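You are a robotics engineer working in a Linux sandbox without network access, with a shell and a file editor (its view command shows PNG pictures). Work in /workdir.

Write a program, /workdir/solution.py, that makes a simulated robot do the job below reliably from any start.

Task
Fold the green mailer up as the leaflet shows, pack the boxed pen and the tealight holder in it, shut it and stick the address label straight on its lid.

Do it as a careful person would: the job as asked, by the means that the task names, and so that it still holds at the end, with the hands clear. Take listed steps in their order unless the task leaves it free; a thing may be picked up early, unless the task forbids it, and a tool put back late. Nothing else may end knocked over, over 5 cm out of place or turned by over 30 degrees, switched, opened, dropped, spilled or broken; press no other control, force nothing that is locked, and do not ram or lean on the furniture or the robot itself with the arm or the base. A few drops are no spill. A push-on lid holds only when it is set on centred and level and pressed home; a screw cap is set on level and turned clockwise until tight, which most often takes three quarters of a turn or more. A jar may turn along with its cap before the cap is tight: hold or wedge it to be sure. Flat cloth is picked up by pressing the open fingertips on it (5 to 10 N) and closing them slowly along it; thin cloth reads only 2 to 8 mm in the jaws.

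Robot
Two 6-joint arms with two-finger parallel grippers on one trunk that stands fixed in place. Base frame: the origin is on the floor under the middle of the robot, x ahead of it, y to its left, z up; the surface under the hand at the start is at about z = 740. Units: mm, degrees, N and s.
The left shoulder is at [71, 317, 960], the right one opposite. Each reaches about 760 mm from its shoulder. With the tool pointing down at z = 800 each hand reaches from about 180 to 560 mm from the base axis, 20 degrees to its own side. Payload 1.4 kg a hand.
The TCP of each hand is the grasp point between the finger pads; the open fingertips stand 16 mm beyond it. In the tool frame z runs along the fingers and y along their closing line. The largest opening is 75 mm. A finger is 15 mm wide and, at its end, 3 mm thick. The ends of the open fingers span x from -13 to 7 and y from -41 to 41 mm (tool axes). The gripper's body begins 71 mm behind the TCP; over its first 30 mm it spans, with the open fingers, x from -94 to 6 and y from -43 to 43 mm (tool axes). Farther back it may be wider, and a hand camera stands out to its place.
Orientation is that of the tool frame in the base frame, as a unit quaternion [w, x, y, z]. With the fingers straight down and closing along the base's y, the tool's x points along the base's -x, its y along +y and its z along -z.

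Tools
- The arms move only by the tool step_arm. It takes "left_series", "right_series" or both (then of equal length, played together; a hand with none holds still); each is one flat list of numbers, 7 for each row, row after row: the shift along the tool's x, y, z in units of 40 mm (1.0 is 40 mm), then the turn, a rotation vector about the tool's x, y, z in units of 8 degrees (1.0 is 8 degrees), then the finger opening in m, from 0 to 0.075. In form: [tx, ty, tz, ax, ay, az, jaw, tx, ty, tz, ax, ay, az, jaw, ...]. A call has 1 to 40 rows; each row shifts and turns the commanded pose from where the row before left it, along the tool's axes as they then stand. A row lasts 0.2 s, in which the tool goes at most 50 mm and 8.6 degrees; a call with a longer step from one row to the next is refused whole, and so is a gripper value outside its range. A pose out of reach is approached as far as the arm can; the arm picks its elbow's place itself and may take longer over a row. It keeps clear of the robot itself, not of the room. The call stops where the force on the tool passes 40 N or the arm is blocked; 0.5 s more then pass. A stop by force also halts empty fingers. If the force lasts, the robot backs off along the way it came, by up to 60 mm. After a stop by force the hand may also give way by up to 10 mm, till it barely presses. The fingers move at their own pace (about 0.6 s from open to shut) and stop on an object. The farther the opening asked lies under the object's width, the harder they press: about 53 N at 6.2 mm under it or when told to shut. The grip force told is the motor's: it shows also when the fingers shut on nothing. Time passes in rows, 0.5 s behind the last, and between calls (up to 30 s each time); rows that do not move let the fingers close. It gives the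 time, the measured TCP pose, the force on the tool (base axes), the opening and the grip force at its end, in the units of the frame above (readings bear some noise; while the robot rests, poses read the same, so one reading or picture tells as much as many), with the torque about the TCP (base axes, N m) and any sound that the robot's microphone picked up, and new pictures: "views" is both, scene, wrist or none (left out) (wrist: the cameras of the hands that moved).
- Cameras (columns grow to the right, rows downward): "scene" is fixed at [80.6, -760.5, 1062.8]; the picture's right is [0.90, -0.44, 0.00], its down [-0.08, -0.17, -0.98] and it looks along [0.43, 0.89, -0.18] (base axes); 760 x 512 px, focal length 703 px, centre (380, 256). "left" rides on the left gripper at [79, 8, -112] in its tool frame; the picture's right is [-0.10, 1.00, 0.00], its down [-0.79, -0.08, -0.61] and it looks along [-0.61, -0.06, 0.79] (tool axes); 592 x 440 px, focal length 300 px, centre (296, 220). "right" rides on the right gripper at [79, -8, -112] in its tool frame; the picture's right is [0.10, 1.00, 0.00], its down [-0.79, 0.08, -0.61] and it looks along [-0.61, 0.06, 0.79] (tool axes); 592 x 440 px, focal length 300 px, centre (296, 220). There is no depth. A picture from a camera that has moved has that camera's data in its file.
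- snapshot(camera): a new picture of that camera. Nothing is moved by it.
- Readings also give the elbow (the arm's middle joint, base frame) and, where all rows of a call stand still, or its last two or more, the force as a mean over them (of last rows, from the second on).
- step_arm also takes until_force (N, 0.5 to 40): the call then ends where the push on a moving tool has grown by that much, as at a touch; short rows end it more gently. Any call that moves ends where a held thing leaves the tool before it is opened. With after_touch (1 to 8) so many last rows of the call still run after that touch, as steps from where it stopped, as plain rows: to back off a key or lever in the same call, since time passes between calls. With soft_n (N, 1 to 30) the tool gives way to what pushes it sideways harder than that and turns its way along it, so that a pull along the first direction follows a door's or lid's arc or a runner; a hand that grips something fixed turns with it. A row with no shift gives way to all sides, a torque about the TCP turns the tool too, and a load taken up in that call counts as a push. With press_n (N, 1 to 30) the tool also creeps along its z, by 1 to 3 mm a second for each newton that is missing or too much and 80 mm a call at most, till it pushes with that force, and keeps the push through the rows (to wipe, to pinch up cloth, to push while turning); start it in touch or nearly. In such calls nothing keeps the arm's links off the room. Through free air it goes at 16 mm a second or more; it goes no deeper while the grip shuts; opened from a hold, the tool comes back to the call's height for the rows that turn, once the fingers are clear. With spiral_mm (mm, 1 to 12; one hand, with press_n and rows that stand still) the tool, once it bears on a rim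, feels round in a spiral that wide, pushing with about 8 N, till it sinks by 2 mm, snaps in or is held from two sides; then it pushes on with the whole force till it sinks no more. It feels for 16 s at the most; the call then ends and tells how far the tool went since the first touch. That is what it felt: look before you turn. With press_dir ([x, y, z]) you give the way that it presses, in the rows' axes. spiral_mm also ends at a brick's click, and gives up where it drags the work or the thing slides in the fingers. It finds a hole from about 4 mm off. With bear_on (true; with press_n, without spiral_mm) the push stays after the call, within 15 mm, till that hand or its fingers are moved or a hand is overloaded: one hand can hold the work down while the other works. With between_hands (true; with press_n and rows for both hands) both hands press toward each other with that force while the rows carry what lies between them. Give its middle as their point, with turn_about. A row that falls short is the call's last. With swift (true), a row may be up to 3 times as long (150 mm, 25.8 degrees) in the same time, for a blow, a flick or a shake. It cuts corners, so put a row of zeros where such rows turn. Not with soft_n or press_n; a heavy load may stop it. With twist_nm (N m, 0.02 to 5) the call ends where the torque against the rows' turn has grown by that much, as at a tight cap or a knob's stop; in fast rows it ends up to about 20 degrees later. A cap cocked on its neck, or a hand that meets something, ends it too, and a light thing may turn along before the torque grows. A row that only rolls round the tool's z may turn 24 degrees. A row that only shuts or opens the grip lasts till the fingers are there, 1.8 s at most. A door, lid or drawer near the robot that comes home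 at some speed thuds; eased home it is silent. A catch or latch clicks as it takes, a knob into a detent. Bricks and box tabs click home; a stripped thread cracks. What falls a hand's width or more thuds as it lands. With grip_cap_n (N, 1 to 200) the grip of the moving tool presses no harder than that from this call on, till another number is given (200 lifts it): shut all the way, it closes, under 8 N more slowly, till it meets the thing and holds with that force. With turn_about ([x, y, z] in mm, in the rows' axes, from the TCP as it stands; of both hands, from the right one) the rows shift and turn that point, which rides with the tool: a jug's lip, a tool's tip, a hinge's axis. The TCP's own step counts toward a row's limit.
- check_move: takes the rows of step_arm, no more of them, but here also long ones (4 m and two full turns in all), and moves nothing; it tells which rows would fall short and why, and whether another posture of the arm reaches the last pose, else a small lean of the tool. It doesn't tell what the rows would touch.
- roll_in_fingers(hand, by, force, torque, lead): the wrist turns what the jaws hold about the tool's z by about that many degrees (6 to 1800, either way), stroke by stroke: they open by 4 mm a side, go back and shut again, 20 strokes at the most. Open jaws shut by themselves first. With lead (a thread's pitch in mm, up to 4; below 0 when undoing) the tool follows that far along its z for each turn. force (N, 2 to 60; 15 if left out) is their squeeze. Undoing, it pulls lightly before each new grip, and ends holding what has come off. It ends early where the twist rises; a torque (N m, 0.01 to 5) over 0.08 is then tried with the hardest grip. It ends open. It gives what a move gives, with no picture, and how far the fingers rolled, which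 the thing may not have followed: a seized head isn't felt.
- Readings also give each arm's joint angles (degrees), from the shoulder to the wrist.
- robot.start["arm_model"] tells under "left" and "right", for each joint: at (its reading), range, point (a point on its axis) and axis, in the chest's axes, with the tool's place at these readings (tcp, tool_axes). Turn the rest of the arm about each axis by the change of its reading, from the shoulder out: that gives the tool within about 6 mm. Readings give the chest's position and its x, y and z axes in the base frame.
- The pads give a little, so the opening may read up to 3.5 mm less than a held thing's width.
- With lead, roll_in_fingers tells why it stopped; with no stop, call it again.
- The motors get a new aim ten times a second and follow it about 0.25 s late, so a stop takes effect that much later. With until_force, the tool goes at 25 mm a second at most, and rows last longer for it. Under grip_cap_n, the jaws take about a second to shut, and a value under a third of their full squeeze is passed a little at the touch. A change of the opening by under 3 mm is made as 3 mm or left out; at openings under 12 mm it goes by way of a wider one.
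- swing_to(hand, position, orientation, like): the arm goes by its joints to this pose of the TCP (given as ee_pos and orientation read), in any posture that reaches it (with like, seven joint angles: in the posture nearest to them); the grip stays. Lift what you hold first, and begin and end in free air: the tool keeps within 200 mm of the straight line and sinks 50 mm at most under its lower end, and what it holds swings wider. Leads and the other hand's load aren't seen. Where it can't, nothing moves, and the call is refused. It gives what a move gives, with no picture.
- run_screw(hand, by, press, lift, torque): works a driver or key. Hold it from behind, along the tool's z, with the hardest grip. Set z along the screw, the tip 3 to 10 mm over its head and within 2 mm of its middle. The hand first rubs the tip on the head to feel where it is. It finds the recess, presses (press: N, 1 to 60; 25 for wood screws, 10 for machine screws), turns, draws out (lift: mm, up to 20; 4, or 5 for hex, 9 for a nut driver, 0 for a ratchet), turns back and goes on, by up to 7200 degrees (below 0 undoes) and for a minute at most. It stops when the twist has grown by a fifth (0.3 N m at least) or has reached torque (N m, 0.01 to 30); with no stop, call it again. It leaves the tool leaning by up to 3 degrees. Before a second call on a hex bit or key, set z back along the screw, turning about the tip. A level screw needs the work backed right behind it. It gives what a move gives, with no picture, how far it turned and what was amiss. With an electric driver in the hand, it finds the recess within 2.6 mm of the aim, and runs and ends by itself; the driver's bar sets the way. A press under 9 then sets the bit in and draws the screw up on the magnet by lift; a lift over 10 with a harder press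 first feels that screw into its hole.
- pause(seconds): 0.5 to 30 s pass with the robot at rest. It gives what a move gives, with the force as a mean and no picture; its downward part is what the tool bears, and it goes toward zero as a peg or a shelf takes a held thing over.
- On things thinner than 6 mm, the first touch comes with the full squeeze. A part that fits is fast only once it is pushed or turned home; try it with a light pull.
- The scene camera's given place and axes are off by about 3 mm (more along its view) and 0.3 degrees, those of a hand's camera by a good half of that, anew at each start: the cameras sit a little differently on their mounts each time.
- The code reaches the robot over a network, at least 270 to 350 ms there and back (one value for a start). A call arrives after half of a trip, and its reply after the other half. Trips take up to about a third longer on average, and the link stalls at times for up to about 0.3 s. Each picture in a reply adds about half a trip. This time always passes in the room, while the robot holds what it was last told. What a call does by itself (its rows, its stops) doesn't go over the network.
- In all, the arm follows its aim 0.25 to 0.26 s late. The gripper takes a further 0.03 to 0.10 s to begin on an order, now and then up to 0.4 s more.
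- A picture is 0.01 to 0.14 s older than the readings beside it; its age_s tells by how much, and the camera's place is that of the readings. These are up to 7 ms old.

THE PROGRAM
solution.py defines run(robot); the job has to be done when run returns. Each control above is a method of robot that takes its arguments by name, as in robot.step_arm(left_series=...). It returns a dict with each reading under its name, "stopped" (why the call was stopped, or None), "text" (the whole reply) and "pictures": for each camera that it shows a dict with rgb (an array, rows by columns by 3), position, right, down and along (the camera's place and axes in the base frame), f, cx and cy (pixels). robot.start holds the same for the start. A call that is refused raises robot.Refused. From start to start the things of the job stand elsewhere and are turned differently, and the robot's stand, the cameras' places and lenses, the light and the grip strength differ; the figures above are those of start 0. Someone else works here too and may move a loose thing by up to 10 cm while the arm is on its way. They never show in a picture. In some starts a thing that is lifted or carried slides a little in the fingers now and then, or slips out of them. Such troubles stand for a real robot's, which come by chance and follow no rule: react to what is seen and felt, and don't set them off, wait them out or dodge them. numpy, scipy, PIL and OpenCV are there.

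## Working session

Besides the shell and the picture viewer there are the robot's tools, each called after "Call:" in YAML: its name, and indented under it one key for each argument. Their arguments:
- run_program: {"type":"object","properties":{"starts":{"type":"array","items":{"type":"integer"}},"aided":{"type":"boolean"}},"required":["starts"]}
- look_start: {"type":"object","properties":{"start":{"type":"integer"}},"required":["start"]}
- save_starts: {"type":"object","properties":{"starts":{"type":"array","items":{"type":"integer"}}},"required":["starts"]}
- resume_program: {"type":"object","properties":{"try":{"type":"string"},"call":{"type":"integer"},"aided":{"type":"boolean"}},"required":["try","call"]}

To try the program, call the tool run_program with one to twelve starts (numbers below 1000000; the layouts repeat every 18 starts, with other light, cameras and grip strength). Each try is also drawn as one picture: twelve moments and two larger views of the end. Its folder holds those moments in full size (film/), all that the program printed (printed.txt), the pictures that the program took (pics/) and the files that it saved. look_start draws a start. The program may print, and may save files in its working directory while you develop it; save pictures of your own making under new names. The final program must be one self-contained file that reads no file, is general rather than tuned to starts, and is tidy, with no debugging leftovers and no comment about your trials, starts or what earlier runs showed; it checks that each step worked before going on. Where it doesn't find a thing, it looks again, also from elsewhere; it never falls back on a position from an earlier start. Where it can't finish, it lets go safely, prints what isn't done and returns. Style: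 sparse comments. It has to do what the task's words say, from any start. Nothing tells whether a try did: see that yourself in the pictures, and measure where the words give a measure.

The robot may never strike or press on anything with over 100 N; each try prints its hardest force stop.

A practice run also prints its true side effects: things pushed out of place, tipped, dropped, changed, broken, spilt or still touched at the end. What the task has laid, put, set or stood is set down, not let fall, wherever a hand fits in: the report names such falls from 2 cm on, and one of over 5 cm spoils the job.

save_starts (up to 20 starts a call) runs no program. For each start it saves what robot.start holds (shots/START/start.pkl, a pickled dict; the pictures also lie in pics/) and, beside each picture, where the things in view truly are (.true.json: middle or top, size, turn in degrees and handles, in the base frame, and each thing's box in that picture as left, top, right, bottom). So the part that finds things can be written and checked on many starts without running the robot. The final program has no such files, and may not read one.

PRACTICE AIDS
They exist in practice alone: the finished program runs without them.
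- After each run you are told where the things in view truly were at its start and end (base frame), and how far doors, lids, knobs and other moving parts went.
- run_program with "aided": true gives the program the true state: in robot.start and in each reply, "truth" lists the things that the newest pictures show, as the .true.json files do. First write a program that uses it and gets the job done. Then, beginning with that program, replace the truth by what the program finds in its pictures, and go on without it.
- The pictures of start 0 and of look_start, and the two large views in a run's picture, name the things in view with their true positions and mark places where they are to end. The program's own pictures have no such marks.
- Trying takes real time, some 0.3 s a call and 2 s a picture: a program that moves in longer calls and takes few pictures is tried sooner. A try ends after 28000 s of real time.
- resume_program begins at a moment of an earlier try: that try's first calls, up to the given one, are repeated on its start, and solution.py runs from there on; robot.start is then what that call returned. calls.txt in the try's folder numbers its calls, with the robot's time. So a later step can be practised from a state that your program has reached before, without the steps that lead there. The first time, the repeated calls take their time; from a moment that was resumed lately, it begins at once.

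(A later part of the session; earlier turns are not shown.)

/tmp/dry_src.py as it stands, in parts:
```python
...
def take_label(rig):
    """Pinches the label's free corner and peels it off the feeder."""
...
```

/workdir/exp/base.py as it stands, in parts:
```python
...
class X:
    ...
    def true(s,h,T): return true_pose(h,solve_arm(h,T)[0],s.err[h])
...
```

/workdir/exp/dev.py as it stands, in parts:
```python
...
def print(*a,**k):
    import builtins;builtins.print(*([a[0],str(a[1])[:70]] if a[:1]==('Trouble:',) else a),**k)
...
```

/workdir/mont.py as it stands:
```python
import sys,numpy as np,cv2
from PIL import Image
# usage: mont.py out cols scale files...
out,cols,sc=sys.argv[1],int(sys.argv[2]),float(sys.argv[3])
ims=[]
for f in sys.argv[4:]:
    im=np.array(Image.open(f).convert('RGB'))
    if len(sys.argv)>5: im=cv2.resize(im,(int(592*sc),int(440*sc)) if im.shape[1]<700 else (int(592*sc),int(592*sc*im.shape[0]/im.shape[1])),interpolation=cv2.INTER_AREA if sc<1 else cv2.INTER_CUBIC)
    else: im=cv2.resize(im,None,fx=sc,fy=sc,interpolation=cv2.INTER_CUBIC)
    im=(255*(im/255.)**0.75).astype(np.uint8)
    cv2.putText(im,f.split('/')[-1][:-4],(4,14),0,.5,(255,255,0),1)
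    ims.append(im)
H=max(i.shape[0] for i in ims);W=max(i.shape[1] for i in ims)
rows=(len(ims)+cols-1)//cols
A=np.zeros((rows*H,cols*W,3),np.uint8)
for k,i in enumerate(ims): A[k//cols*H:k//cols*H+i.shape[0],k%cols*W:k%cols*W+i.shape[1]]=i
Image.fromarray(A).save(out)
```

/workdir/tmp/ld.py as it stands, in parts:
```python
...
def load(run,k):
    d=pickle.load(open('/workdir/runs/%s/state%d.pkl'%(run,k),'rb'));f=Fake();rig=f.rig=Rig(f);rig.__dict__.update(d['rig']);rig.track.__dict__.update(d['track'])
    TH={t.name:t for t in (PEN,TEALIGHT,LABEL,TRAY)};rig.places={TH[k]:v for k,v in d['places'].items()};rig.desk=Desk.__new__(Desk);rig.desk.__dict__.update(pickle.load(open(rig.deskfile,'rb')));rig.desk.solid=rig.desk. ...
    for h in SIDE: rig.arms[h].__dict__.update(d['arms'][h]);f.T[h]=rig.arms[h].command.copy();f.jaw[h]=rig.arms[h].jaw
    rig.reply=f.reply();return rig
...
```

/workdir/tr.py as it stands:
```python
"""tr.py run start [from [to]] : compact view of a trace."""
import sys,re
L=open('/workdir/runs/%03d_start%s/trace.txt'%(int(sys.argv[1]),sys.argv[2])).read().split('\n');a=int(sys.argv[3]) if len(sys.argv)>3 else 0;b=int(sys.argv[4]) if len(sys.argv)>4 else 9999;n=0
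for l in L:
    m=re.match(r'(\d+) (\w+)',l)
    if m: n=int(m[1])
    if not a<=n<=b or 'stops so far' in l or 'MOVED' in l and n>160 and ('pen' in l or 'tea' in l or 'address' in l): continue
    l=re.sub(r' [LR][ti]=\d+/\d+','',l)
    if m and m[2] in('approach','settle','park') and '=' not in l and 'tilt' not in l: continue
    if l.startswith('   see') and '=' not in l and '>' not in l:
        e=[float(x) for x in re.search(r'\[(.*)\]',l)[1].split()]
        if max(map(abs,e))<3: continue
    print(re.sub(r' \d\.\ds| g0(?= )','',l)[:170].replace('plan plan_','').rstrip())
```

```bash
cd /workdir; python3 tr.py 106 226 315 | cut -c1-260 | head -90
```

```text
316 take_label:2345 R e 1,-1,-1 F 1,1,0 g36 dM -2,-4,0  lab(365,-228,75 y-23 t0)
317 take_label:2351 R e -2,-1,-1 F 1,0,1 g36 dM -2,-4,0  lab(365,-228,75 y-23 t0)
320 take_label:2353 R e 3,0,1 F 0,-5,0 g36 dM -2,-4,0  lab(365,-228,75 y-23 t0)
321 take_label:2359 R e 0,1,0 F -2,0,0 dM -2,-4,0  lab(364,-229,75 y-22 t0)
322 take_label:2345 R e 0,0,-2 F 0,0,1 g36 dM -2,-4,0  lab(364,-229,75 y-22 t0)
323 take_label:2351 R e -1,1,0 F -2,-1,2 g36 dM -2,-4,0  lab(364,-229,75 y-22 t0)
324 take_label:2353 R e 2,0,0 F 3,1,-1 g36 dM -2,-4,0  lab(364,-228,79 y-22 t13)
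325 take_label:2359 R e 0,0,-1 F 0,0,0 dM -2,-4,0  lab(347,-214,75 y-47 t0)
326 take_label:2345 R e -2,0,-1 F -2,0,1 g22 dM -2,-4,0  lab(347,-214,75 y-47 t0)
  ! 327 right hand out of reach, approached as far as the arm can: row 1 (row 1: the arm would meet the robot's body; short by 6.0 mm and 0.0 degrees)
327 take_label:2351 R e 0,0,0 F -2,1,0 g22 dM -2,-4,0  lab(347,-214,75 y-47 t0)
  ! 328 right hand out of reach, approached as far as the arm can: row 1 (row 1: the arm would meet the robot's body; short by 11.0 mm and 0.0 degrees)
328 take_label:2356 R e 0,0,0 F 0,1,1 g22 dM -2,-4,0  lab(347,-214,75 y-47 t0)
TROUBLE @328 a move fell short label:2422 stick_label:2392 take_label:2356 move:1046
  ! 329 stopped in row 7 (right hand): the arm was blocked (arm near the robot's body); the commanded pose is now the measured one FL [-0.5, -0.4, -0.1] FR [0.1, 0.7, -0.
329 let_go:1055 R e 0,0,0 F -1,0,0 g47 dM -2,-4,0
330 let_go:1055 R e 1,0,0 F -1,0,-2 g47 dM -2,-4,0
332 review:1390 L e 2,-2,0 F -4,-5,-2 dM -2,-4,0
333 review:1390 L e -1,1,0 F 2,1,0 dM -2,-4,0
334 review:1390 L e -1,2,0 F 0,4,1 dM -2,-4,0
336 review:1390 R e -2,-4,0 F 3,-5,-2 dM -2,-4,0
337 review:1390 R e 2,-1,-1 F -1,2,0 dM -2,-4,0
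338 review:1390 R e 1,-1,1 F 0,1,1 dM -2,-4,0
   see review:1395 err [ 1.4  4.2 -0.1] Lw=95/103
   see review:1395 err [ 2.5  3.8 -0.1] Lw=95/103
   see approach:1379 err [1.5 3.1 0.2] Lw=95/103
343 take_label:2345 R e -1,0,-1 F 2,-2,-1 g22 dM -2,-3,0  lab(347,-214,75 y-47 t0)
  ! 344 right hand out of reach, approached as far as the arm can: row 1 (row 1: the arm would meet the robot's body; short by 5.0 mm and 0.0 degrees)
344 take_label:2351 R e 0,0,0 F 2,-1,1 g22 dM -2,-3,0  lab(347,-214,75 y-47 t0)
  ! 345 right hand out of reach, approached as far as the arm can: row 1 (row 1: the arm would meet the robot's body; short by 11.0 mm and 0.0 degrees)
345 take_label:2356 R e 0,0,0 F 0,1,1 g22 dM -2,-3,0  lab(347,-214,75 y-47 t0)
TROUBLE @345 a move fell short label:2422 stick_label:2392 take_label:2356 move:1046
346 let_go:1055 R e -1,0,-1 F -2,0,0 g47 dM -2,-3,0
348 review:1390 L e 0,-1,0 F -2,-3,-2 dM -2,-3,0
349 review:1390 L e 0,0,-1 F -3,-1,-1 dM -2,-3,0
350 review:1390 L e -1,1,-1 F -1,-3,0 dM -2,-3,0
352 review:1390 R e -2,-2,-4 F 2,-4,-1 dM -2,-3,0
353 review:1390 R e 2,-1,1 F -1,1,0 dM -2,-3,0
354 review:1390 R e 1,-1,1 F 0,1,0 dM -2,-3,0
   see review:1395 err [ 1.6  3.7 -0. ] Lw=95/103
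   see review:1395 err [ 1.7  3.7 -0. ] Lw=95/103
   see approach:1379 err [1.6 3.1 0.2] Lw=95/103
359 take_label:2345 R e -1,-1,2 F 1,1,0 g22 dM -2,-3,0  lab(347,-214,75 y-47 t0)
  ! 360 right hand out of reach, approached as far as the arm can: row 1 (row 1: the arm would meet the robot's body; short by 5.0 mm and 0.0 degrees)
360 take_label:2351 R e 0,0,0 F 1,0,2 g22 dM -2,-3,0  lab(347,-214,75 y-47 t0)
  ! 361 right hand out of reach, approached as far as the arm can: row 1 (row 1: the arm would meet the robot's body; short by 11.0 mm and 0.0 degrees)
361 take_label:2356 R e 0,0,0 F 0,0,1 g22 dM -2,-3,0  lab(347,-214,75 y-47 t0)
TROUBLE @361 a move fell short label:2422 stick_label:2392 take_label:2356 move:1046
362 let_go:1055 R e -1,0,0 F -3,0,0 g47 dM -2,-3,0
364 review:1390 L e -1,-3,-1 F -3,-3,0 dM -2,-3,0
365 review:1390 L e 0,1,0 F 2,0,0 dM -2,-3,0
366 review:1390 L e -2,0,0 F 0,-1,0 dM -2,-3,0
368 review:1390 R e -2,0,0 F 3,-2,-1 dM -2,-3,0
369 review:1390 R e 1,1,-1 F -2,2,0 dM -2,-3,0
370 review:1390 R e 2,1,0 F 2,0,0 dM -2,-3,0
   see review:1395 err [ 1.6  3.8 -0. ] Lw=95/103
   see review:1395 err [ 1.7  3.8 -0. ] Lw=95/103
   see approach:1379 err [1.9 3.3 0.3] Lw=95/103
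375 take_label:2345 R e -3,-1,1 F -2,-2,0 g22 dM -2,-3,0  lab(347,-214,75 y-47 t0)
  ! 376 right hand out of reach, approached as far as the arm can: row 1 (row 1: the arm would meet the robot's body; short by 5.0 mm and 0.0 degrees)
376 take_label:2351 R e 0,0,0 F -1,1,2 g22 dM -2,-3,0  lab(347,-214,75 y-47 t0)
  ! 377 right hand out of reach, approached as far as the arm can: row 1 (row 1: the arm would meet the robot's body; short by 11.0 mm and 0.0 degrees)
377 take_label:2356 R e 0,0,0 F 0,1,1 g22 dM -2,-3,0  lab(347,-214,75 y-47 t0)
TROUBLE @377 a move fell short label:2422 stick_label:2392 take_label:2356 move:1046
378 let_go:1055 R e -1,1,-1 F -4,0,0 g47 dM -2,-3,0
ERROR in stick on the label @379 Failed()
```

```bash
cd /workdir && cat exp/dev.py; cat tmp/ld.py; cat tmp/sub.py; cat tmp/pic.py; grep -n "def enter" -A32 src/36_things.py src/34_desk.py src/50_look.py | head -70
```

```text
import pickle,os,time,traceback,glob
np.set_printoptions(precision=1,suppress=True,linewidth=220)
CHEAT=False;STOP=None;REVIEW=False
SHORT={'front wall':'front','back wall':'back','right outer wall':'right outer','left outer wall':'left outer','right wall top':'right top','left wall top':'left top','right inner wall':'right inner','left inner wall':'left inner','tuck flap':'tuck','left lid wing':'left wing','right lid wing':'right wing'}
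ABBR=lambda n:n if '_' not in n else ''.join(w[0] for w in n.split('_')).capitalize()
def wrap(a): return (a+180.0)%360.0-180.0
def log(*a): print(*a,file=open('trace.txt','a'))
def ints(v): return ','.join('%d'%round(x) for x in v)
def where():
    st=[f for f in traceback.extract_stack() if f.name not in('<module>','call','where','move','play','travel','steps','stages','run','<lambda>','see_logged','grip','snap','after','play_logged','plan_logged') and 'solution' in f.filename]
    return '%s:%d'%(st[-1].name,st[-1].lineno) if st else ''
class Spy:
    def __init__(s,robot): s._r=robot;s.stage=0;s.start=robot.start;s.n=0;s.ang={};s.things={};s.shown={};s.first={};s.note(robot.start)
    def note(s,r):
        s.last=r
        for t in r.get('truth',[]):
            if 'mailer' not in t['name'] and 'centre' in t and (s.stage<5 or t['name'] in('order board','label feeder')):
                o=s.first.setdefault(t['name'],t['centre'])
                if np.linalg.norm(np.subtract(o,t['centre']))>4 and not any(w in where() for w in ('pack','label','shove')): log('  MOVED',s.n,t['name'],ints(np.subtract(t['centre'],o)));s.first[t['name']]=t['centre']
                if any(w in where() for w in ('pack','label')): s.first[t['name']]=t['centre']
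            s.things[t['name']]=t
            if t['name'].startswith('green mailer ') and 'now' in t: s.ang[SHORT.get(t['name'][13:],t['name'][13:]).replace(' ','_')]=t['now']
    def changed(s):
        new={k:v for k,v in s.ang.items() if abs(v-s.shown.get(k,0))>=1.5};s.shown.update(new);return ' '.join('%s=%d'%(ABBR(k),v) for k,v in new.items())
    def __getattr__(s,name):
        f=getattr(s._r,name)
        if name=='Refused': return f
        def call(**k):
            try: r=f(**k)
            except s._r.Refused as e: s.n+=1;log('  ! REFUSED',s.n,where(),str(e)[:200]);raise
            s.n+=1;s.note(r)
            extra=[l for l in r['text'].split('\n') if not any(w in l for w in ('_ee_pos','_orientation','_wrist_','_finger_gap','_grasp_force','_joint angles','_elbow','mean force','chest','joints allow','picture','stopped','stops so far')) and not l.startswith('t:') and l.strip() and l!='taken']
            if r.get('stopped'): log('  !',s.n,r['stopped'][:60 if 'held' in r['stopped'] else 130],*([] if 'held thing' in r['stopped'] else ['FL',r['left_wrist_force'],'FR',r['right_wrist_force']]),*extra)
            elif extra: log('  !',s.n,*extra)
            return r
        return call
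def true_place(rig):
    m=rig.robot.things['green mailer'];return vec(*m['centre'][:2],m['yaw'])+getattr(rig,'gauge',0)
def rel(rig,name):
    t=rig.robot.things[name];m=rig.robot.things['green mailer']
    return '%s(%s y%d t%d)'%(name.split()[0 if name[0]=='t' else -1][:3],ints(apply(inv(lying(true_place(rig)-rig.gauge)),t['centre'])),wrap(t['yaw']-m['yaw']),t.get('tilt',0))
_play=Rig.play
def play_logged(rig,steps,*a,**k):
    try: _play(rig,steps,*a,**k)
    finally:
        s=rig.robot;Mi=inv(rig.track.M);o=[];w=where()
        if rig.desk:
            for h in steps: o+=[h[0].upper(),'e',ints(apply(Mi@rig.tool(h),TIP)-apply(Mi@rig.aim(h),TIP)),'F',ints(Mi[:3,:3]@rig.reply[h+'_wrist_force']),'g%.0f'%rig.gap(h)]
            m=s.things.get('green mailer')
            if m:
                o+=['dM',ints(true_place(rig)-rig.track.place),*(['tilt',m['tilt']] if m['tilt'] else []),s.changed()]
                if 'pack' in w: o+=[rel(rig,'boxed pen'),rel(rig,'tealight holder')]
                if 'label' in w: o+=[rel(rig,'address label')]
            log(s.n,w,*o)
Rig.play=play_logged
def thin(reply):
    r={k:v for k,v in reply.items() if k!='truth'};r['pictures']={c:{**p,'rgb':cv2.imencode('.png',p['rgb'])[1]} for c,p in (r.get('pictures') or {}).items()};return r
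_see=see
def see_logged(rig,*a,**k):
    s=rig.robot;before=copy.deepcopy(rig.track.__dict__);t0=time.process_time();tips=lambda:{h:apply(inv(rig.track.M)@rig.tool(h),TIP) for h in SIDE};tb=tips()
    try: return _see(rig,*a,**k)
    finally:
        true=true_place(rig) if 'green mailer' in s.things else None
        if rig.desk: pickle.dump(dict(places={k.name:v for k,v in rig.places.items()},track=before,reply=thin(rig.reply),a=[[{n:w for n,w in v.__dict__.items() if n!='hues'} for v in x] if isinstance(x,list) else x for x in a],k=k,true=true,ang=dict(s.ang),n=s.n,where=where(),tilt=s.things.get('green mailer',{}).get('tilt')),open('sees.pkl','ab'))
        if true is not None and rig.desk:
            off={n:(rig.track.angle(n),v) for n,v in s.ang.items() if abs(rig.track.angle(n)-v)>=4};e=rig.track.place-true
            log('   see',where(),'%.1fs'%(time.process_time()-t0),'err',e,*['%s=%.0f/%d'%(ABBR(n),*v) for n,v in off.items()],*['%s>%s'%(h[0].upper(),ints(v-tb[h])) for h,v in tips().items() if np.linalg.norm(v-tb[h])>4 and np.linalg.norm(v)<330])
            if CHEAT:
                if np.linalg.norm(e*vec(1,1,2))>6: rig.track.x[PLACE]=true;log('   CHEAT place')
                for n,v in off.items(): rig.track.expect(n,v[1],2)
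see=see_logged
_bp=best_place
def plan_logged(rig,side,*a,**k):
    r=_bp(rig,side,*a,**k);log('   plan',where(),side,'%.1f'%r[0],ints(r[1]),'way',r[2]);return r
best_place=plan_logged
_ih=in_hand
def in_hand(rig,g):
    r=_ih(rig,g);log('   grasp',g,r,rig.slant);return r
_wd=withdraw
def withdraw(rig):
    import sys;e=sys.exc_info()[1];log('TROUBLE @%d'%rig.robot.n,str(e)[:60],*['%s:%d'%(x.name,x.lineno) for x in traceback.extract_tb(e.__traceback__) if x.name not in('stages','attempt','play_logged','see_logged')][:4]);_wd(rig)
def print(*a,**k):
    import builtins;builtins.print(*([a[0],str(a[1])[:70]] if a[:1]==('Trouble:',) else a),**k)
def key(r): return '/workdir/tmp/state/%s_%s_%s.pkl'%(r['t'],r['left_ee_pos'],r['right_ee_pos'])
def nearest(r):
    F=glob.glob('/workdir/tmp/state/*.pkl');me=np.r_[r['t']*5,r['left_ee_pos'],r['right_ee_pos']]
    def d(f):
        a,b,c=os.path.basename(f)[:-4].split('_');return np.linalg.norm(np.r_[float(a)*5,eval(b),eval(c)]-me)
    f=min(F,key=d);log('resume',os.path.basename(f)[:8],'off %.1f'%d(f));return f
THINGS={t.name:t for t in (PEN,TEALIGHT,LABEL,TRAY)}
def stages(robot,steps):
    spy=Spy(robot);rig=Rig(spy);done=[];marks=[]
    if robot.start['t']>0:
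        d=pickle.load(open(nearest(robot.start),'rb'));done=d['done'];rig.__dict__.update(d['rig']);spy.n=d['n'];spy.ang={**d['ang'],**spy.ang};spy.things={**d['things'],**spy.things};spy.shown=dict(spy.ang)
        rig.track.__dict__.update(d['track']);rig.places={THINGS[k]:v for k,v in d['places'].items()};rig.desk=Desk.__new__(Desk);rig.desk.__dict__.update(pickle.load(open(rig.deskfile,'rb')));rig.desk.solid=rig.desk.field<-5
        for h in SIDE: rig.arms[h].__dict__.update(d['arms'][h])
    def save(name):
        done.append(name)
        if not hasattr(rig,'deskfile'):
            rig.deskfile='/workdir/tmp/desks/%s.pkl'%ints(rig.track.place*10);pickle.dump({k:v for k,v in rig.desk.__dict__.items() if k!='solid'},open(rig.deskfile,'wb'));log('desk',rig.deskfile,'edge',rig.desk.edge,'place',rig.track.place)
        state=dict(done=done,rig={k:v for k,v in rig.__dict__.items() if k not in('robot','reply','track','arms','desk','places')},places={k.name:v for k,v in rig.places.items()},track=rig.track.__dict__,arms={h:a.__dict__ for h,a in rig.arms.items()},n=spy.n,ang=spy.ang,things=spy.things)
        pickle.dump(state,open(key(rig.reply),'wb'));pickle.dump(state,open('state%d.pkl'%len(done),'wb'))
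        log('== %s done: call %d t %.0f'%(name,spy.n,rig.reply['t']));marks.append(str(spy.n))
    try:
        for name,f in steps:
            if name in done: continue
            spy.stage=len(done);attempt(rig,f)
            if not done and 'green mailer' in spy.things: rig.gauge=rig.track.place-true_place(rig);rig.gauge[2]=0;log('gauge',rig.gauge)
            if REVIEW and 0<len(done)<8:
                rig.park(*SIDE);rig.track.x[PLACE]+=vec(18,-14,6);log('REVIEW');review(rig);log('REVIEWED',rig.track.place-true_place(rig))
            save(name)
            if name==STOP: break
    except Exception as e:
        msg='ERROR in %s @%d %r '%(name,spy.n,e)+' '.join(['%s:%d'%(x.name,x.lineno) for x in traceback.extract_tb(e.__traceback__) if x.name not in('stages','attempt','play_logged','see_logged')][:5]);log(msg);print(msg)
    print('calls',*marks)
if 'attempt' not in globals():
    def attempt(rig,f): f(rig)
def run(robot): stages(robot,STEPS)
import sys
ARGS=sys.argv[1:];sys.argv=['x']
exec(open('/workdir/dry.py').read().split("if __name"+"__")[0])
np.set_printoptions(precision=1)
def load(run,k):
    d=pickle.load(open('/workdir/runs/%s/state%d.pkl'%(run,k),'rb'));f=Fake();rig=f.rig=Rig(f);rig.__dict__.update(d['rig']);rig.track.__dict__.update(d['track'])
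    TH={t.name:t for t in (PEN,TEALIGHT,LABEL,TRAY)};rig.places={TH[k]:v for k,v in d['places'].items()};rig.desk=Desk.__new__(Desk);rig.desk.__dict__.update(pickle.load(open(rig.deskfile,'rb')));rig.desk.solid=rig.desk.field<-5
    for h in SIDE: rig.arms[h].__dict__.update(d['arms'][h]);f.T[h]=rig.arms[h].command.copy();f.jaw[h]=rig.arms[h].jaw
    rig.reply=f.reply();return rig
def at(run,k,n):
    rig=load(run,k);f=open('/workdir/runs/%s/sees.pkl'%run,'rb')
    while True:
        d=pickle.load(f)
        if d['n']>=n: break
    rig.track.__dict__.update(d['track']);rig.track.x[PLACE]=d['true']
    for name,a in d['ang'].items(): rig.track.expect(name,a,2)
    return rig
import glob as _g
def _f(f): return f if '/' in f else _g.glob('/workdir/src/'+f+'*')[0]
def sub(f,a,b,n=1):
    f=_f(f);s=open(f).read();assert s.count(a)>=1,(f,a);open(f,'w').write(s.replace(a,b) if n==0 else s.replace(a,b,n))
def redo(f,start,end,new):
    f=_f(f);s=open(f).read();i=s.index(start);j=s.index(end,i+1) if end else len(s);open(f,'w').write(s[:i]+new+s[j:])
import pickle,sys,cv2,numpy as np
run=sys.argv[1];want=[a.split(':') for a in sys.argv[3:]];sc=float(sys.argv[2]);f=open('/workdir/runs/%s/sees.pkl'%run,'rb');D={}
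while True:
    try: d=pickle.load(f)
    except EOFError: break
    D.setdefault(d['n'],d)
ims=[]
for n,c in want:
    P=D[int(n)]['reply']['pictures'];c=[k for k in P if k[0]==c][0];im=cv2.imdecode(P[c]['rgb'],1)[...,::-1].copy();im=cv2.resize(im,(int(760*sc),int(512*sc)),interpolation=cv2.INTER_AREA);cv2.putText(im,n+c[0],(5,18),0,.6,(0,255,255),2);ims.append(im)
while len(ims)%2 and len(ims)>1: ims.append(ims[0]*0)
cv2.imwrite('/tmp/m.png',np.vstack([np.hstack(ims[i:i+2]) for i in range(0,len(ims),2)]))
src/36_things.py:70:def enter(desk, places):
src/36_things.py-71-    sizes = {PEN: (68, 20, 28), TEALIGHT: (26, 26, 29), TRAY: (85, 100, TRAY_TOP), LABEL: (32, 43, FEEDER_TOP)}
src/36_things.py-72-    desk.furnish([(lying(places[thing]), vec(*half)) for thing, half in sizes.items()]
src/36_things.py-73-                 + [(lying(places[LABEL]) @ pose((0, 40, 0)), vec(60, 59, FEEDER_TOP))])
src/36_things.py-74-
src/36_things.py-75-
src/36_things.py-76-def stock(views, desk):
src/36_things.py-77-    """Finds the things, and enters them in the map of the desk."""
src/36_things.py-78-    places = {}
src/36_things.py-79-    for thing, foot in ((PEN, TRAY_TOP), (TEALIGHT, TRAY_TOP), (TRAY, TRAY_TOP), (LABEL, FEEDER_TOP)):
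src/36_things.py-80-        near, reach = (places[PEN], 110) if thing is TRAY else ((450, 0), 620)
src/36_things.py-81-        places[thing], found = thing.locate(views, desk.wood, level(foot + thing.height), near, reach)
src/36_things.py-82-        if not found:
src/36_things.py-83-            raise Failed(f'the {thing.name} was not found')
src/36_things.py-84-    ahead, behind = desk.distance(moved(lying(places[LABEL]), np.array([(0, -70, 20, 0), (0, 70, 20, 0)])))
src/36_things.py-85-    places[LABEL][2] += 180 * (ahead < behind)
src/36_things.py-86-    enter(desk, places)
src/36_things.py-87-    return places
```

```bash
cd /workdir && ls runs/106_start226/pics | tail -80 | tr '\n' ' '; echo; python3 - <<'E'
import json,glob
for s in range(18):
    fs=glob.glob(f'shots/{s}/pics/*.true.json')+glob.glob(f'shots/{s}/*.true.json')
    D={}
    for f in fs:
        j=json.load(open(f))
        j=j if isinstance(j,list) else j.get('things',j)
        for t in j: D[t['name']]=t
    for n in ('address label','label feeder'):
        if n in D: print(s,n,{k:v for k,v in D[n].items() if k in('centre','size','yaw','top')},end=' | ')
    print()
E
grep -h "grasp" runs/10[2356]_start*/trace.txt | awk '{print}' | head -0; for d in runs/10[2356]_start*; do n=$(grep -c "take_label.*g[0-9]* dM\|take_label" $d/trace.txt); s=${d##*start}; echo "$d L$((s%18)) $n $(grep grasp $d/trace.txt | tail -1 | cut -c1-100)"; done
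```

```text
339_scene.json 339_scene.png 344_right.json 344_right.png 345_right.json 345_right.png 345_scene.json 345_scene.png 348_right.json 348_right.png 349_right.json 349_right.png 349_scene.json 349_scene.png 355_left.json 355_left.png 356_left.json 356_left.png 357_left.json 357_left.png 359_right.json 359_right.png 360_right.json 360_right.png 361_right.json 361_right.png 363_scene.json 363_scene.png 364_left.json 364_left.png 364_scene.json 364_scene.png 366_right.json 366_right.png 366_scene.json 366_scene.png 371_left.json 371_left.png 372_left.json 372_left.png 373_left.json 373_left.png 375_right.json 375_right.png 376_right.json 376_right.png 377_right.json 377_right.png 379_scene.json 379_scene.png 380_left.json 380_left.png 380_scene.json 380_scene.png 382_right.json 382_right.png 382_scene.json 382_scene.png 387_left.json 387_left.png 388_left.json 388_left.png 389_left.json 389_left.png 391_right.json 391_right.png 392_right.json 392_right.png 393_right.json 393_right.png 395_scene.json 395_scene.png 396_left.json 396_left.png 396_scene.json 396_scene.png 398_right.json 398_right.png 398_scene.json 398_scene.png 
0 address label {'centre': [386.0, -282.0, 815.0], 'size': [64.0, 86.0, 0.0], 'yaw': -76.0} | 0 label feeder {'centre': [425.0, -272.0, 777.0], 'size': [120.0, 118.0, 75.0], 'yaw': -76.0} | 
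1 address label {'centre': [275.0, -364.0, 815.0], 'size': [64.0, 86.0, 0.0], 'yaw': -118.0} | 
2 address label {'centre': [456.0, -284.0, 815.0], 'size': [64.0, 86.0, 0.0], 'yaw': -97.0} | 2 label feeder {'centre': [496.0, -289.0, 777.0], 'size': [120.0, 118.0, 75.0], 'yaw': -97.0} | 
3 address label {'centre': [360.0, -433.0, 815.0], 'size': [64.0, 86.0, 0.0], 'yaw': -111.0} | 
4 address label {'centre': [301.0, -356.0, 815.0], 'size': [64.0, 86.0, 0.0], 'yaw': -84.0} | 
5 address label {'centre': [385.0, -324.0, 815.0], 'size': [64.0, 86.0, 0.0], 'yaw': -63.0} | 
6 address label {'centre': [424.0, -467.0, 815.0], 'size': [64.0, 86.0, 0.0], 'yaw': -68.0} | 
7 address label {'centre': [321.0, -441.0, 815.0], 'size': [64.0, 86.0, 0.0], 'yaw': -96.0} | 
8 address label {'centre': [224.0, -367.0, 815.0], 'size': [64.0, 86.0, 0.0], 'yaw': -96.0} | 
9 address label {'centre': [436.0, -338.0, 815.0], 'size': [64.0, 86.0, 0.0], 'yaw': -69.0} | 
10 address label {'centre': [244.0, -358.0, 815.0], 'size': [64.0, 86.0, 0.0], 'yaw': -105.0} | 
11 address label {'centre': [280.0, -463.0, 815.0], 'size': [64.0, 86.0, 0.0], 'yaw': -92.0} | 
12 address label {'centre': [368.0, -435.0, 815.0], 'size': [64.0, 86.0, 0.0], 'yaw': -89.0} | 
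13 address label {'centre': [266.0, -524.0, 815.0], 'size': [64.0, 86.0, 0.0], 'yaw': -70.0} | 
14 address label {'centre': [373.0, -443.0, 815.0], 'size': [64.0, 86.0, 0.0], 'yaw': -67.0} | 14 label feeder {'centre': [410.0, -428.0, 777.0], 'size': [120.0, 118.0, 75.0], 'yaw': -67.0} | 
15 address label {'centre': [321.0, -381.0, 815.0], 'size': [64.0, 86.0, 0.0], 'yaw': -123.0} | 
16 address label {'centre': [341.0, -307.0, 815.0], 'size': [64.0, 86.0, 0.0], 'yaw': -94.0} | 16 label feeder {'centre': [381.0, -310.0, 777.0], 'size': [120.0, 118.0, 75.0], 'yaw': -94.0} | 
17 address label {'centre': [409.0, -340.0, 815.0], 'size': [64.0, 86.0, 0.0], 'yaw': -97.0} | 
runs/102_start109 L1 4    grasp [ 21.5 -39.6 100. ] [ 21.3 -39.3  99.5] [97.5 56.  15. ]
runs/102_start110 L2 4    grasp [ 22.9 -30.1  44.5] [ 21.8 -30.5  44.5] [52.5 45.  15. ]
runs/102_start111 L3 4    grasp [ 22.3 -34.8  55. ] [ 21.6 -35.1  55.5] [60. 45. 15.]
runs/102_start112 L4 4    grasp [ 20.3 -30.   40.5] [ 19.5 -30.1  41. ] [52.5 50.  15. ]
runs/102_start113 L5 0 
runs/102_start114 L6 4    grasp [ 23.9 -32.3  24. ] [ 23.9 -31.8  23.5] [30. 45. 15.]
runs/102_start115 L7 4    grasp [ 15.2 -33.   61.5] [ 14.7 -33.   61.5] [67.5 50.  15. ]
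runs/102_start116 L8 4    grasp [ 25.6 -34.9 104. ] [ 25.9 -35.1 104. ] [97.5 62.   9. ]
runs/102_start117 L9 4    grasp [ 23.1 -37.   36.5] [ 22.6 -36.7  36.5] [45. 45. 15.]
runs/102_start118 L10 4    grasp [ 28.6 -39.1 124. ] [ 28.9 -38.3 123.5] [105.  62.   9.]
runs/102_start121 L13 4    grasp [ 14.7 -36.4  77.5] [ 15.2 -36.6  78. ] [82.5 62.  15. ]
runs/102_start125 L17 4    grasp [ 19.2 -29.8  45.5] [ 17.6 -30.7  45.5] [52.5 45.  15. ]
runs/103_start126 L0 4    grasp [ 22.3 -33.8  44.5] [ 20.2 -35.2  44.5] [52.5 45.  15. ]
runs/103_start127 L1 4    grasp [ 23.  -43.  115.5] [ 23.6 -43.9 114.5] [97.5 56.  15. ]
runs/103_start131 L5 4    grasp [ 22.3 -28.3  36.5] [ 22.3 -26.7  36. ] [45. 45. 15.]
runs/103_start133 L7 4    grasp [ 17.1 -34.2  52. ] [ 17.1 -34.6  52. ] [60. 45. 15.]
runs/103_start134 L8 4    grasp [ 30.  -31.1 109.5] [ 29.4 -31.8 109. ] [97.5 62.   9. ]
runs/103_start136 L10 4    grasp [ 29.3 -39.6 122.5] [ 27.5 -39.3 121.5] [105.  62.   9.]
runs/103_start137 L11 4    grasp [ 16.7 -39.9  99. ] [ 17.6 -39.3  99. ] [90. 62. 15.]
runs/103_start138 L12 4    grasp [ 11.7 -36.1  84. ] [ 11.2 -36.3  84. ] [82.5 62.  15. ]
runs/103_start139 L13 4    grasp [ 13.5 -41.8  91.5] [ 12.7 -42.2  91. ] [82.5 62.  15. ]
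runs/103_start140 L14 4    grasp [ 29.3 -24.7  18.5] [ 29.4 -24.4  18. ] [22.5 45.  15. ]
runs/103_start141 L15 4    grasp [ 14.2 -41.4  93.5] [ 15.9 -40.   93.5] [82.5 50.  15. ]
runs/103_start142 L16 0 
runs/105_start198 L0 4    grasp [ 20.8 -31.5  46.5] [ 17.7 -35.1  46.5] [52.5 45.  15. ]
runs/105_start199 L1 4    grasp [ 23.8 -39.4 105. ] [ 25.5 -39.2 105. ] [97.5 56.  15. ]
runs/105_start200 L2 4    grasp [ 22.9 -31.2  44.5] [ 22.4 -31.   44.5] [52.5 45.  15. ]
runs/105_start201 L3 4    grasp [ 20.7 -37.6  58. ] [ 20.1 -37.6  58. ] [60. 45. 15.]
runs/105_start202 L4 4    grasp [ 19.7 -35.3  48. ] [ 19.4 -35.8  47.5] [52.5 50.  15. ]
runs/105_start203 L5 4    grasp [ 21.1 -34.9  38. ] [ 20.4 -35.7  38. ] [45. 45. 15.]
runs/105_start204 L6 4    grasp [ 30.  -25.5  18. ] [ 27.7 -27.9  18.5] [22.5 45.  15. ]
runs/105_start205 L7 4    grasp [ 14.4 -34.8  70. ] [ 13.4 -34.5  70.5] [67.5 50.  15. ]
runs/105_start206 L8 4    grasp [ 25.  -34.5 101. ] [ 26.  -34.5 101. ] [97.5 62.   9. ]
runs/105_start208 L10 4    grasp [ 28.7 -37.7 119.5] [ 28.  -37.6 118.5] [105.  62.   9.]
runs/105_start213 L15 4    grasp [ 17.4 -36.7  86. ] [ 19.2 -37.1  86. ] [82.5 50.  15. ]
runs/105_start214 L16 4    grasp [ 17.5 -29.3  50. ] [ 17.  -29.2  50. ] [60. 50. 15.]
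runs/106_start207 L9 4    grasp [ 18.5 -33.8  36. ] [ 19.9 -34.9  36. ] [45. 45. 15.]
runs/106_start209 L11 4    grasp [ 15.  -39.9  92.5] [ 14.9 -40.3  92. ] [90. 62. 15.]
runs/106_start210 L12 4    grasp [ 13.5 -37.3  78.5] [ 13.2 -38.1  79. ] [82.5 62.  15. ]
runs/106_start211 L13 4    grasp [ 16.9 -41.5  95. ] [ 16.1 -41.9  94.5] [90. 62. 15.]
runs/106_start212 L14 4    grasp [ 26.6 -36.8  18. ] [ 27.6 -34.5  17.5] [22.5 45.  15. ]
runs/106_start215 L17 4    grasp [ 14.2 -32.2  53. ] [ 13.2 -32.7  53. ] [60. 45. 15.]
runs/106_start224 L8 4    grasp [ 29.1 -32.4 106.5] [ 29.4 -32.6 106.5] [97.5 62.   9. ]
runs/106_start226 L10 24 
runs/106_start229 L13 4    grasp [ 11.4 -37.   86. ] [ 12.5 -35.9  86. ] [82.5 62.  15. ]
runs/106_start230 L14 4    grasp [ 29.4 -33.5  18. ] [ 30.9 -34.1  18. ] [22.5 45.  15. ]
runs/106_start232 L16 4    grasp [ 13.7 -31.3  49.5] [ 13.2 -32.3  49.5] [60. 50. 15.]
runs/106_start233 L17 4    grasp [ 22.1 -31.9  44. ] [ 21.5 -32.8  44. ] [52.5 45.  15. ]
```

```bash
cd /workdir && rm -f /tmp/m.png; ls runs/106_start226/pics | grep png | tail -48 | head -14 | tr '\n' ' '; grep -n "" runs/106_start226/calls.txt | sed -n 314,328p | cut -c1-150; for s in 102_start118 103_start136 105_start208 102_start116 103_start134 105_start206 106_start224; do echo $s; grep take_label runs/$s/trace.txt | cut -c1-120; done
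```

```text
330_scene.png 331_left.png 333_right.png 333_scene.png 337_right.png 337_scene.png 338_left.png 339_right.png 339_scene.png 344_right.png 345_right.png 345_scene.png 348_right.png 349_right.png 314:314 1053.2 s step_arm
315:315 1053.9 s snapshot
316:316 1061.1 s step_arm
317:317 1064.0 s step_arm
318:318 1065.1 s step_arm
319:319 1066.2 s step_arm
320:320 1068.2 s step_arm
321:321 1074.9 s step_arm
322:322 1078.5 s step_arm
323:323 1081.5 s step_arm
324:324 1083.4 s step_arm
325:325 1090.1 s step_arm
326:326 1094.3 s step_arm
327:327 1096.7 s step_arm
328:328 1097.7 s step_arm
102_start118
252 take_label:2277 R e -2,-1,-1 F -3,-1,0 g36 dM 0,-1,1  lab(368,-213,75 y-22 t0)
253 take_label:2283 R e 0,0,-1 F -3,0,2 g36 dM 0,-1,1  lab(368,-213,75 y-22 t0)
257 take_label:2285 R e 5,0,1 F 4,-1,0 g36 dM 0,-1,1  lab(368,-213,75 y-22 t0)
258 take_label:2291 R e 1,1,1 F 2,-1,-2 g0 dM 0,-1,1  lab(374,-205,165 y-65 t63)
103_start136
222 take_label:2290 R e 0,-1,0 F 1,0,0 g36 dM -3,-1,0  lab(358,-199,75 y-19 t0)
223 take_label:2296 R e 0,0,0 F -1,-1,2 g36 dM -3,-1,0  lab(358,-199,75 y-19 t0)
224 take_label:2298 R e 4,-2,-1 F 7,-1,1 g36 dM -3,-1,0  lab(358,-199,75 y-19 t0)
225 take_label:2304 R e 2,0,0 F 0,-1,0 g0 dM -3,-1,0  lab(362,-191,163 y-60 t63)
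105_start208
247 take_label:2310 R e -1,-1,1 F 2,2,0 g36 dM 0,-5,0  lab(367,-206,75 y-22 t0)
248 take_label:2316 R e -1,-1,0 F 1,-2,2 g36 dM 0,-5,0  lab(367,-206,75 y-22 t0)
249 take_label:2318 R e 3,-1,0 F 4,-1,1 g36 dM 0,-5,0  lab(367,-206,75 y-22 t0)
250 take_label:2324 R e 1,0,1 F 3,3,0 g0 dM 0,-5,0  lab(371,-201,161 y-60 t63)
102_start116
232 take_label:2277 R e -1,2,0 F 1,1,0 g36 dM -3,3,0  lab(375,-257,75 y-15 t0)
233 take_label:2283 R e 0,0,0 F -1,0,2 g36 dM -3,3,0  lab(375,-257,75 y-15 t0)
234 take_label:2285 R e 1,0,0 F 3,0,0 g36 dM -3,3,0  lab(375,-257,75 y-15 t0)
235 take_label:2291 R e 0,2,-1 F 0,-1,-1 g0 dM -3,3,0  lab(380,-254,155 y-35 t64)
103_start134
216 take_label:2290 R e 0,0,0 F 1,1,0 g36 dM 5,-1,0  lab(377,-257,75 y-14 t0)
217 take_label:2296 R e -1,-1,0 F 1,1,2 g36 dM 5,-1,0  lab(377,-257,75 y-14 t0)
220 take_label:2298 R e 2,1,1 F 2,0,-1 g36 dM 5,-1,0  lab(377,-257,75 y-14 t0)
221 take_label:2304 R e 1,1,0 F 3,1,0 g0 dM 5,-1,0  lab(384,-254,154 y-45 t64)
105_start206
217 take_label:2310 R e 1,1,1 F 3,3,-2 g36 dM 0,0,0  lab(376,-250,75 y-14 t0)
218 take_label:2316 R e 0,0,-1 F 0,0,0 g36 dM 0,0,0  lab(376,-250,75 y-14 t0)
219 take_label:2318 R e 1,0,0 F 3,1,0 g36 dM 0,0,0  lab(376,-250,75 y-14 t0)
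220 take_label:2324 R e 0,1,0 F 0,0,-2 g0 dM 0,0,0  lab(379,-249,151 y-30 t64)
106_start224
221 take_label:2345 R e 0,1,1 F 0,0,-1 g36 dM -4,3,0  lab(376,-250,75 y-14 t0)
222 take_label:2351 R e 1,0,-1 F 0,-1,2 g36 dM -4,3,0  lab(376,-250,75 y-14 t0)
223 take_label:2353 R e 3,0,0 F 2,0,-1 g36 dM -4,3,0  lab(376,-250,75 y-14 t0)
224 take_label:2359 R e 1,1,0 F 1,0,-1 g0 dM -4,3,0  lab(378,-246,153 y-38 t64)
```

```bash
cd /workdir && rm -f /tmp/m.png; P=runs/106_start226/pics; python3 mont.py /tmp/m.png 3 0.85 $P/333_right.png $P/337_right.png $P/339_right.png $P/344_right.png $P/345_right.png $P/345_scene.png; ls runs/105_start208/pics | grep png | tail -14 | tr '\n' ' '
```

```text
260_right.png 260_scene.png 264_right.png 264_scene.png 265_left.png 266_right.png 266_scene.png 269_right.png 271_left.png 271_scene.png 273_left.png 275_left.png 283_left.png 283_scene.png 
```

View /tmp/m.png

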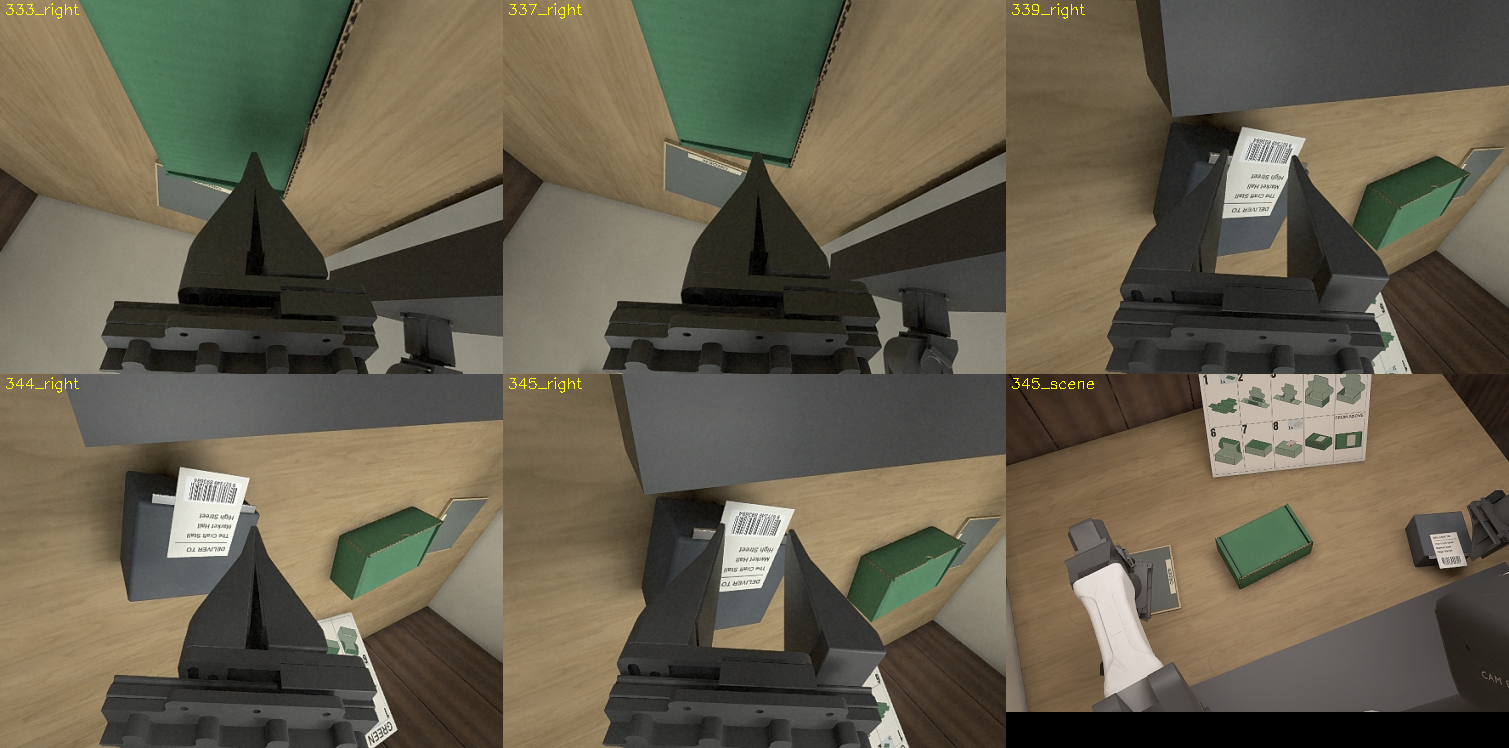

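```bash
cd /workdir && for s in 106_start212 106_start224 103_start140; do echo == $s; grep -B4 -A5 "40 N\|force" runs/$s/trace.txt | tail -12 | cut -c1-210; done; grep -c . runs/106_start212/printed.txt; grep -n "^def take_ear" -A42 src/60_walls.py
```

```text
== 106_start212
   see approach:1379 0.2s err [ 3.9 -1.5 -0. ] Lw=95/103
281 label:2428 L e -1,1,1 F -4,-4,0 g0 dM -4,2,0  lab(19,-7,70 y0 t2)
282 label:2430 L e -1,1,0 F -1,-1,-2 g0 dM -4,2,0  lab(19,-7,70 y0 t2)
284 label:2430 L e 0,1,0 F 1,0,-1 g0 dM -4,2,0  lab(19,-7,70 y0 t2)
  ! 285 stopped in row 22 (left hand): the force on the tool passed its limit at 40 N (the readings are from after the stop); the commande FL [1.2, -0.7, 0.8] FR [0.7, 0.0, -0.4]
285 label:2430 L e 0,0,0 F 1,1,1 g0 dM -5,3,0  lab(20,-6,70 y0 t2)
TROUBLE @285 stopped in row 22 (left hand): the force on the tool passed  label:2430 move:1046 play:1021
286 let_go:1055 L e -1,-1,-3 F 5,5,0 g25 dM -6,6,0 
287 park:1124 L e 0,-1,2 F 1,1,0 g25 dM -6,6,0 
288 review:1390 L e 1,-4,-2 F -2,-2,-1 g0 dM -6,6,0 
289 review:1390 L e 0,2,-2 F 1,1,1 g0 dM -6,6,0 
290 review:1390 L e -1,0,0 F -1,-4,0 g0 dM -6,6,0 
== 106_start224
244 park:1124 R e 2,1,0 F -1,2,1 g14 dM -4,3,0 
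245 approach:1378 L e 0,1,1 F -4,-7,-3 g60 dM -4,3,0 
   see approach:1379 0.2s err [ 4.4 -2.1  0.3] Lw=95/103
246 label:2428 L e -1,1,0 F -1,0,0 g0 dM -4,2,0  lab(20,2,70 y0 t2)
  ! 247 stopped in row 15 (left hand): the force on the tool passed its limit at 40 N (the readings are from after the stop); the commande FL [-0.1, -0.2, 0.6] FR [-0.8, -0.6, -0.1]
247 label:2430 L e 0,0,0 F 0,0,1 g0 dM -4,2,0  lab(20,2,70 y0 t2)
TROUBLE @247 stopped in row 15 (left hand): the force on the tool passed  label:2430 move:1046 play:1021
248 let_go:1055 L e -2,-3,-3 F -1,-1,-2 g25 dM -5,3,0 
249 park:1124 L e -1,-2,2 F 1,2,1 g25 dM -5,3,0 
250 review:1390 L e 1,-1,-1 F -2,-2,-1 g0 dM -5,3,0 
251 review:1390 L e -1,-1,0 F 0,1,-1 g0 dM -5,3,0 
252 review:1390 L e 0,0,0 F 1,-5,-2 g0 dM -5,3,0 
== 103_start140
255 park:1129 R e 1,0,-1 F 0,1,-2 g14 dM -3,-2,-2 
256 approach:1377 L e 1,0,0 F 7,9,3 g59 dM -3,-2,-2 
   see approach:1378 0.1s err [3.4 2.1 0.6] Lw=95/103
257 label:2374 L e 0,1,2 F -2,-5,0 g0 dM -3,-2,-1  lab(21,0,71 y1 t2)
  ! 258 stopped in row 15 (left hand): the force on the tool passed its limit at 40 N (the readings are from after the stop); the commande FL [0.6, -1.0, 0.9] FR [0.0, 0.6, 0.7]
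258 label:2376 L e 0,0,0 F 1,0,1 g0 dM -4,-1,-1  lab(22,1,71 y1 t2)
TROUBLE @258 stopped in row 15 (left hand): the force on the tool passed  label:2376 move:1052 play:1027
259 let_go:1061 L e -1,-3,-3 F 1,0,-1 g25 dM -5,2,0 
260 park:1129 L e 0,-2,2 F 0,2,0 g25 dM -5,2,0 
261 review:1389 L e -1,-1,-1 F -3,-4,-2 g0 dM -5,2,0 
262 review:1389 L e -1,1,-1 F 2,1,0 g0 dM -5,2,0 
263 review:1389 L e -1,1,-1 F 1,-2,0 g0 dM -5,2,0 
2
103:def take_ear(hand, wall):
104-    rig, helper, ear = hand.rig, hand.other, f'{hand.side}_{wall}_ear'
105-    approach(helper, press_way(wall)[0])
106-    helper.move(press_way(wall)[1:], 7)
107-    rig.holder = helper.side
108-    rig.track.expect(wall, 0, 1)
109-    for force in (7, 7, 9, 6, 10):
110-        if rig.track.angle(ear) > 8:
111-            break
112-        hover, way_in, way_up, way_out = pry_way(wall, force)
113-        approach(hand, hover)
114-        hand.move(way_in, 5)
115-        hand.move(way_up)
116-        hand.move(way_out, views='both')
117-        see(rig, {ear: 12})
118-    way = scoop_way(wall)
119-    approach(hand, way[0])
120-    hand.move(way[1:2], 8)
121-    rig.settle(hand.side)
122-    hand.move(way[2:3], 5)
123-    hand.move(way[3:], 6)
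124-    hand.move([by_ear(wall, 0, 40)] * 3, 6)
125-    rig.track.expect(ear, 40, 2)
126-    rig.holder = None
127-    helper.move(press_way(wall)[2::-1])
128-    rig.park(helper.side)
129-    hand.check_hold('ear')
130-
131-
132-def turn_wall(wall, hand):
133-    """Takes an ear and turns the wall over by it; the mailer goes along to where there is room for that."""
134-    standing = hand.rig.track.angle(wall)
135-    if standing > STANDS:
136-        hand.rig.park(hand.other.side)
137-        take_hold(hand, functools.partial(ear_hold, wall=wall))
138-    else:
139-        take_ear(hand, wall)
140-    table = [row for row in TURNS[wall][1:] if row[0] > standing or standing <= STANDS]
141-    start, goal = hand.rig.track.place.copy(), best_place(hand.rig, hand.side, turn_scenes(wall))[1]
142-    for rows in filter(None, (table[:2], table[2:4], table[4:])):
143-        hand.move([by_ear(wall, *row[:3]) for row in rows], 8, [start + row[3] * (goal - start) for row in rows])
144-        hand.rig.track.expect(wall, rows[-1][0] - 3, 2.5)
145-        hand.check_hold('ear')
```

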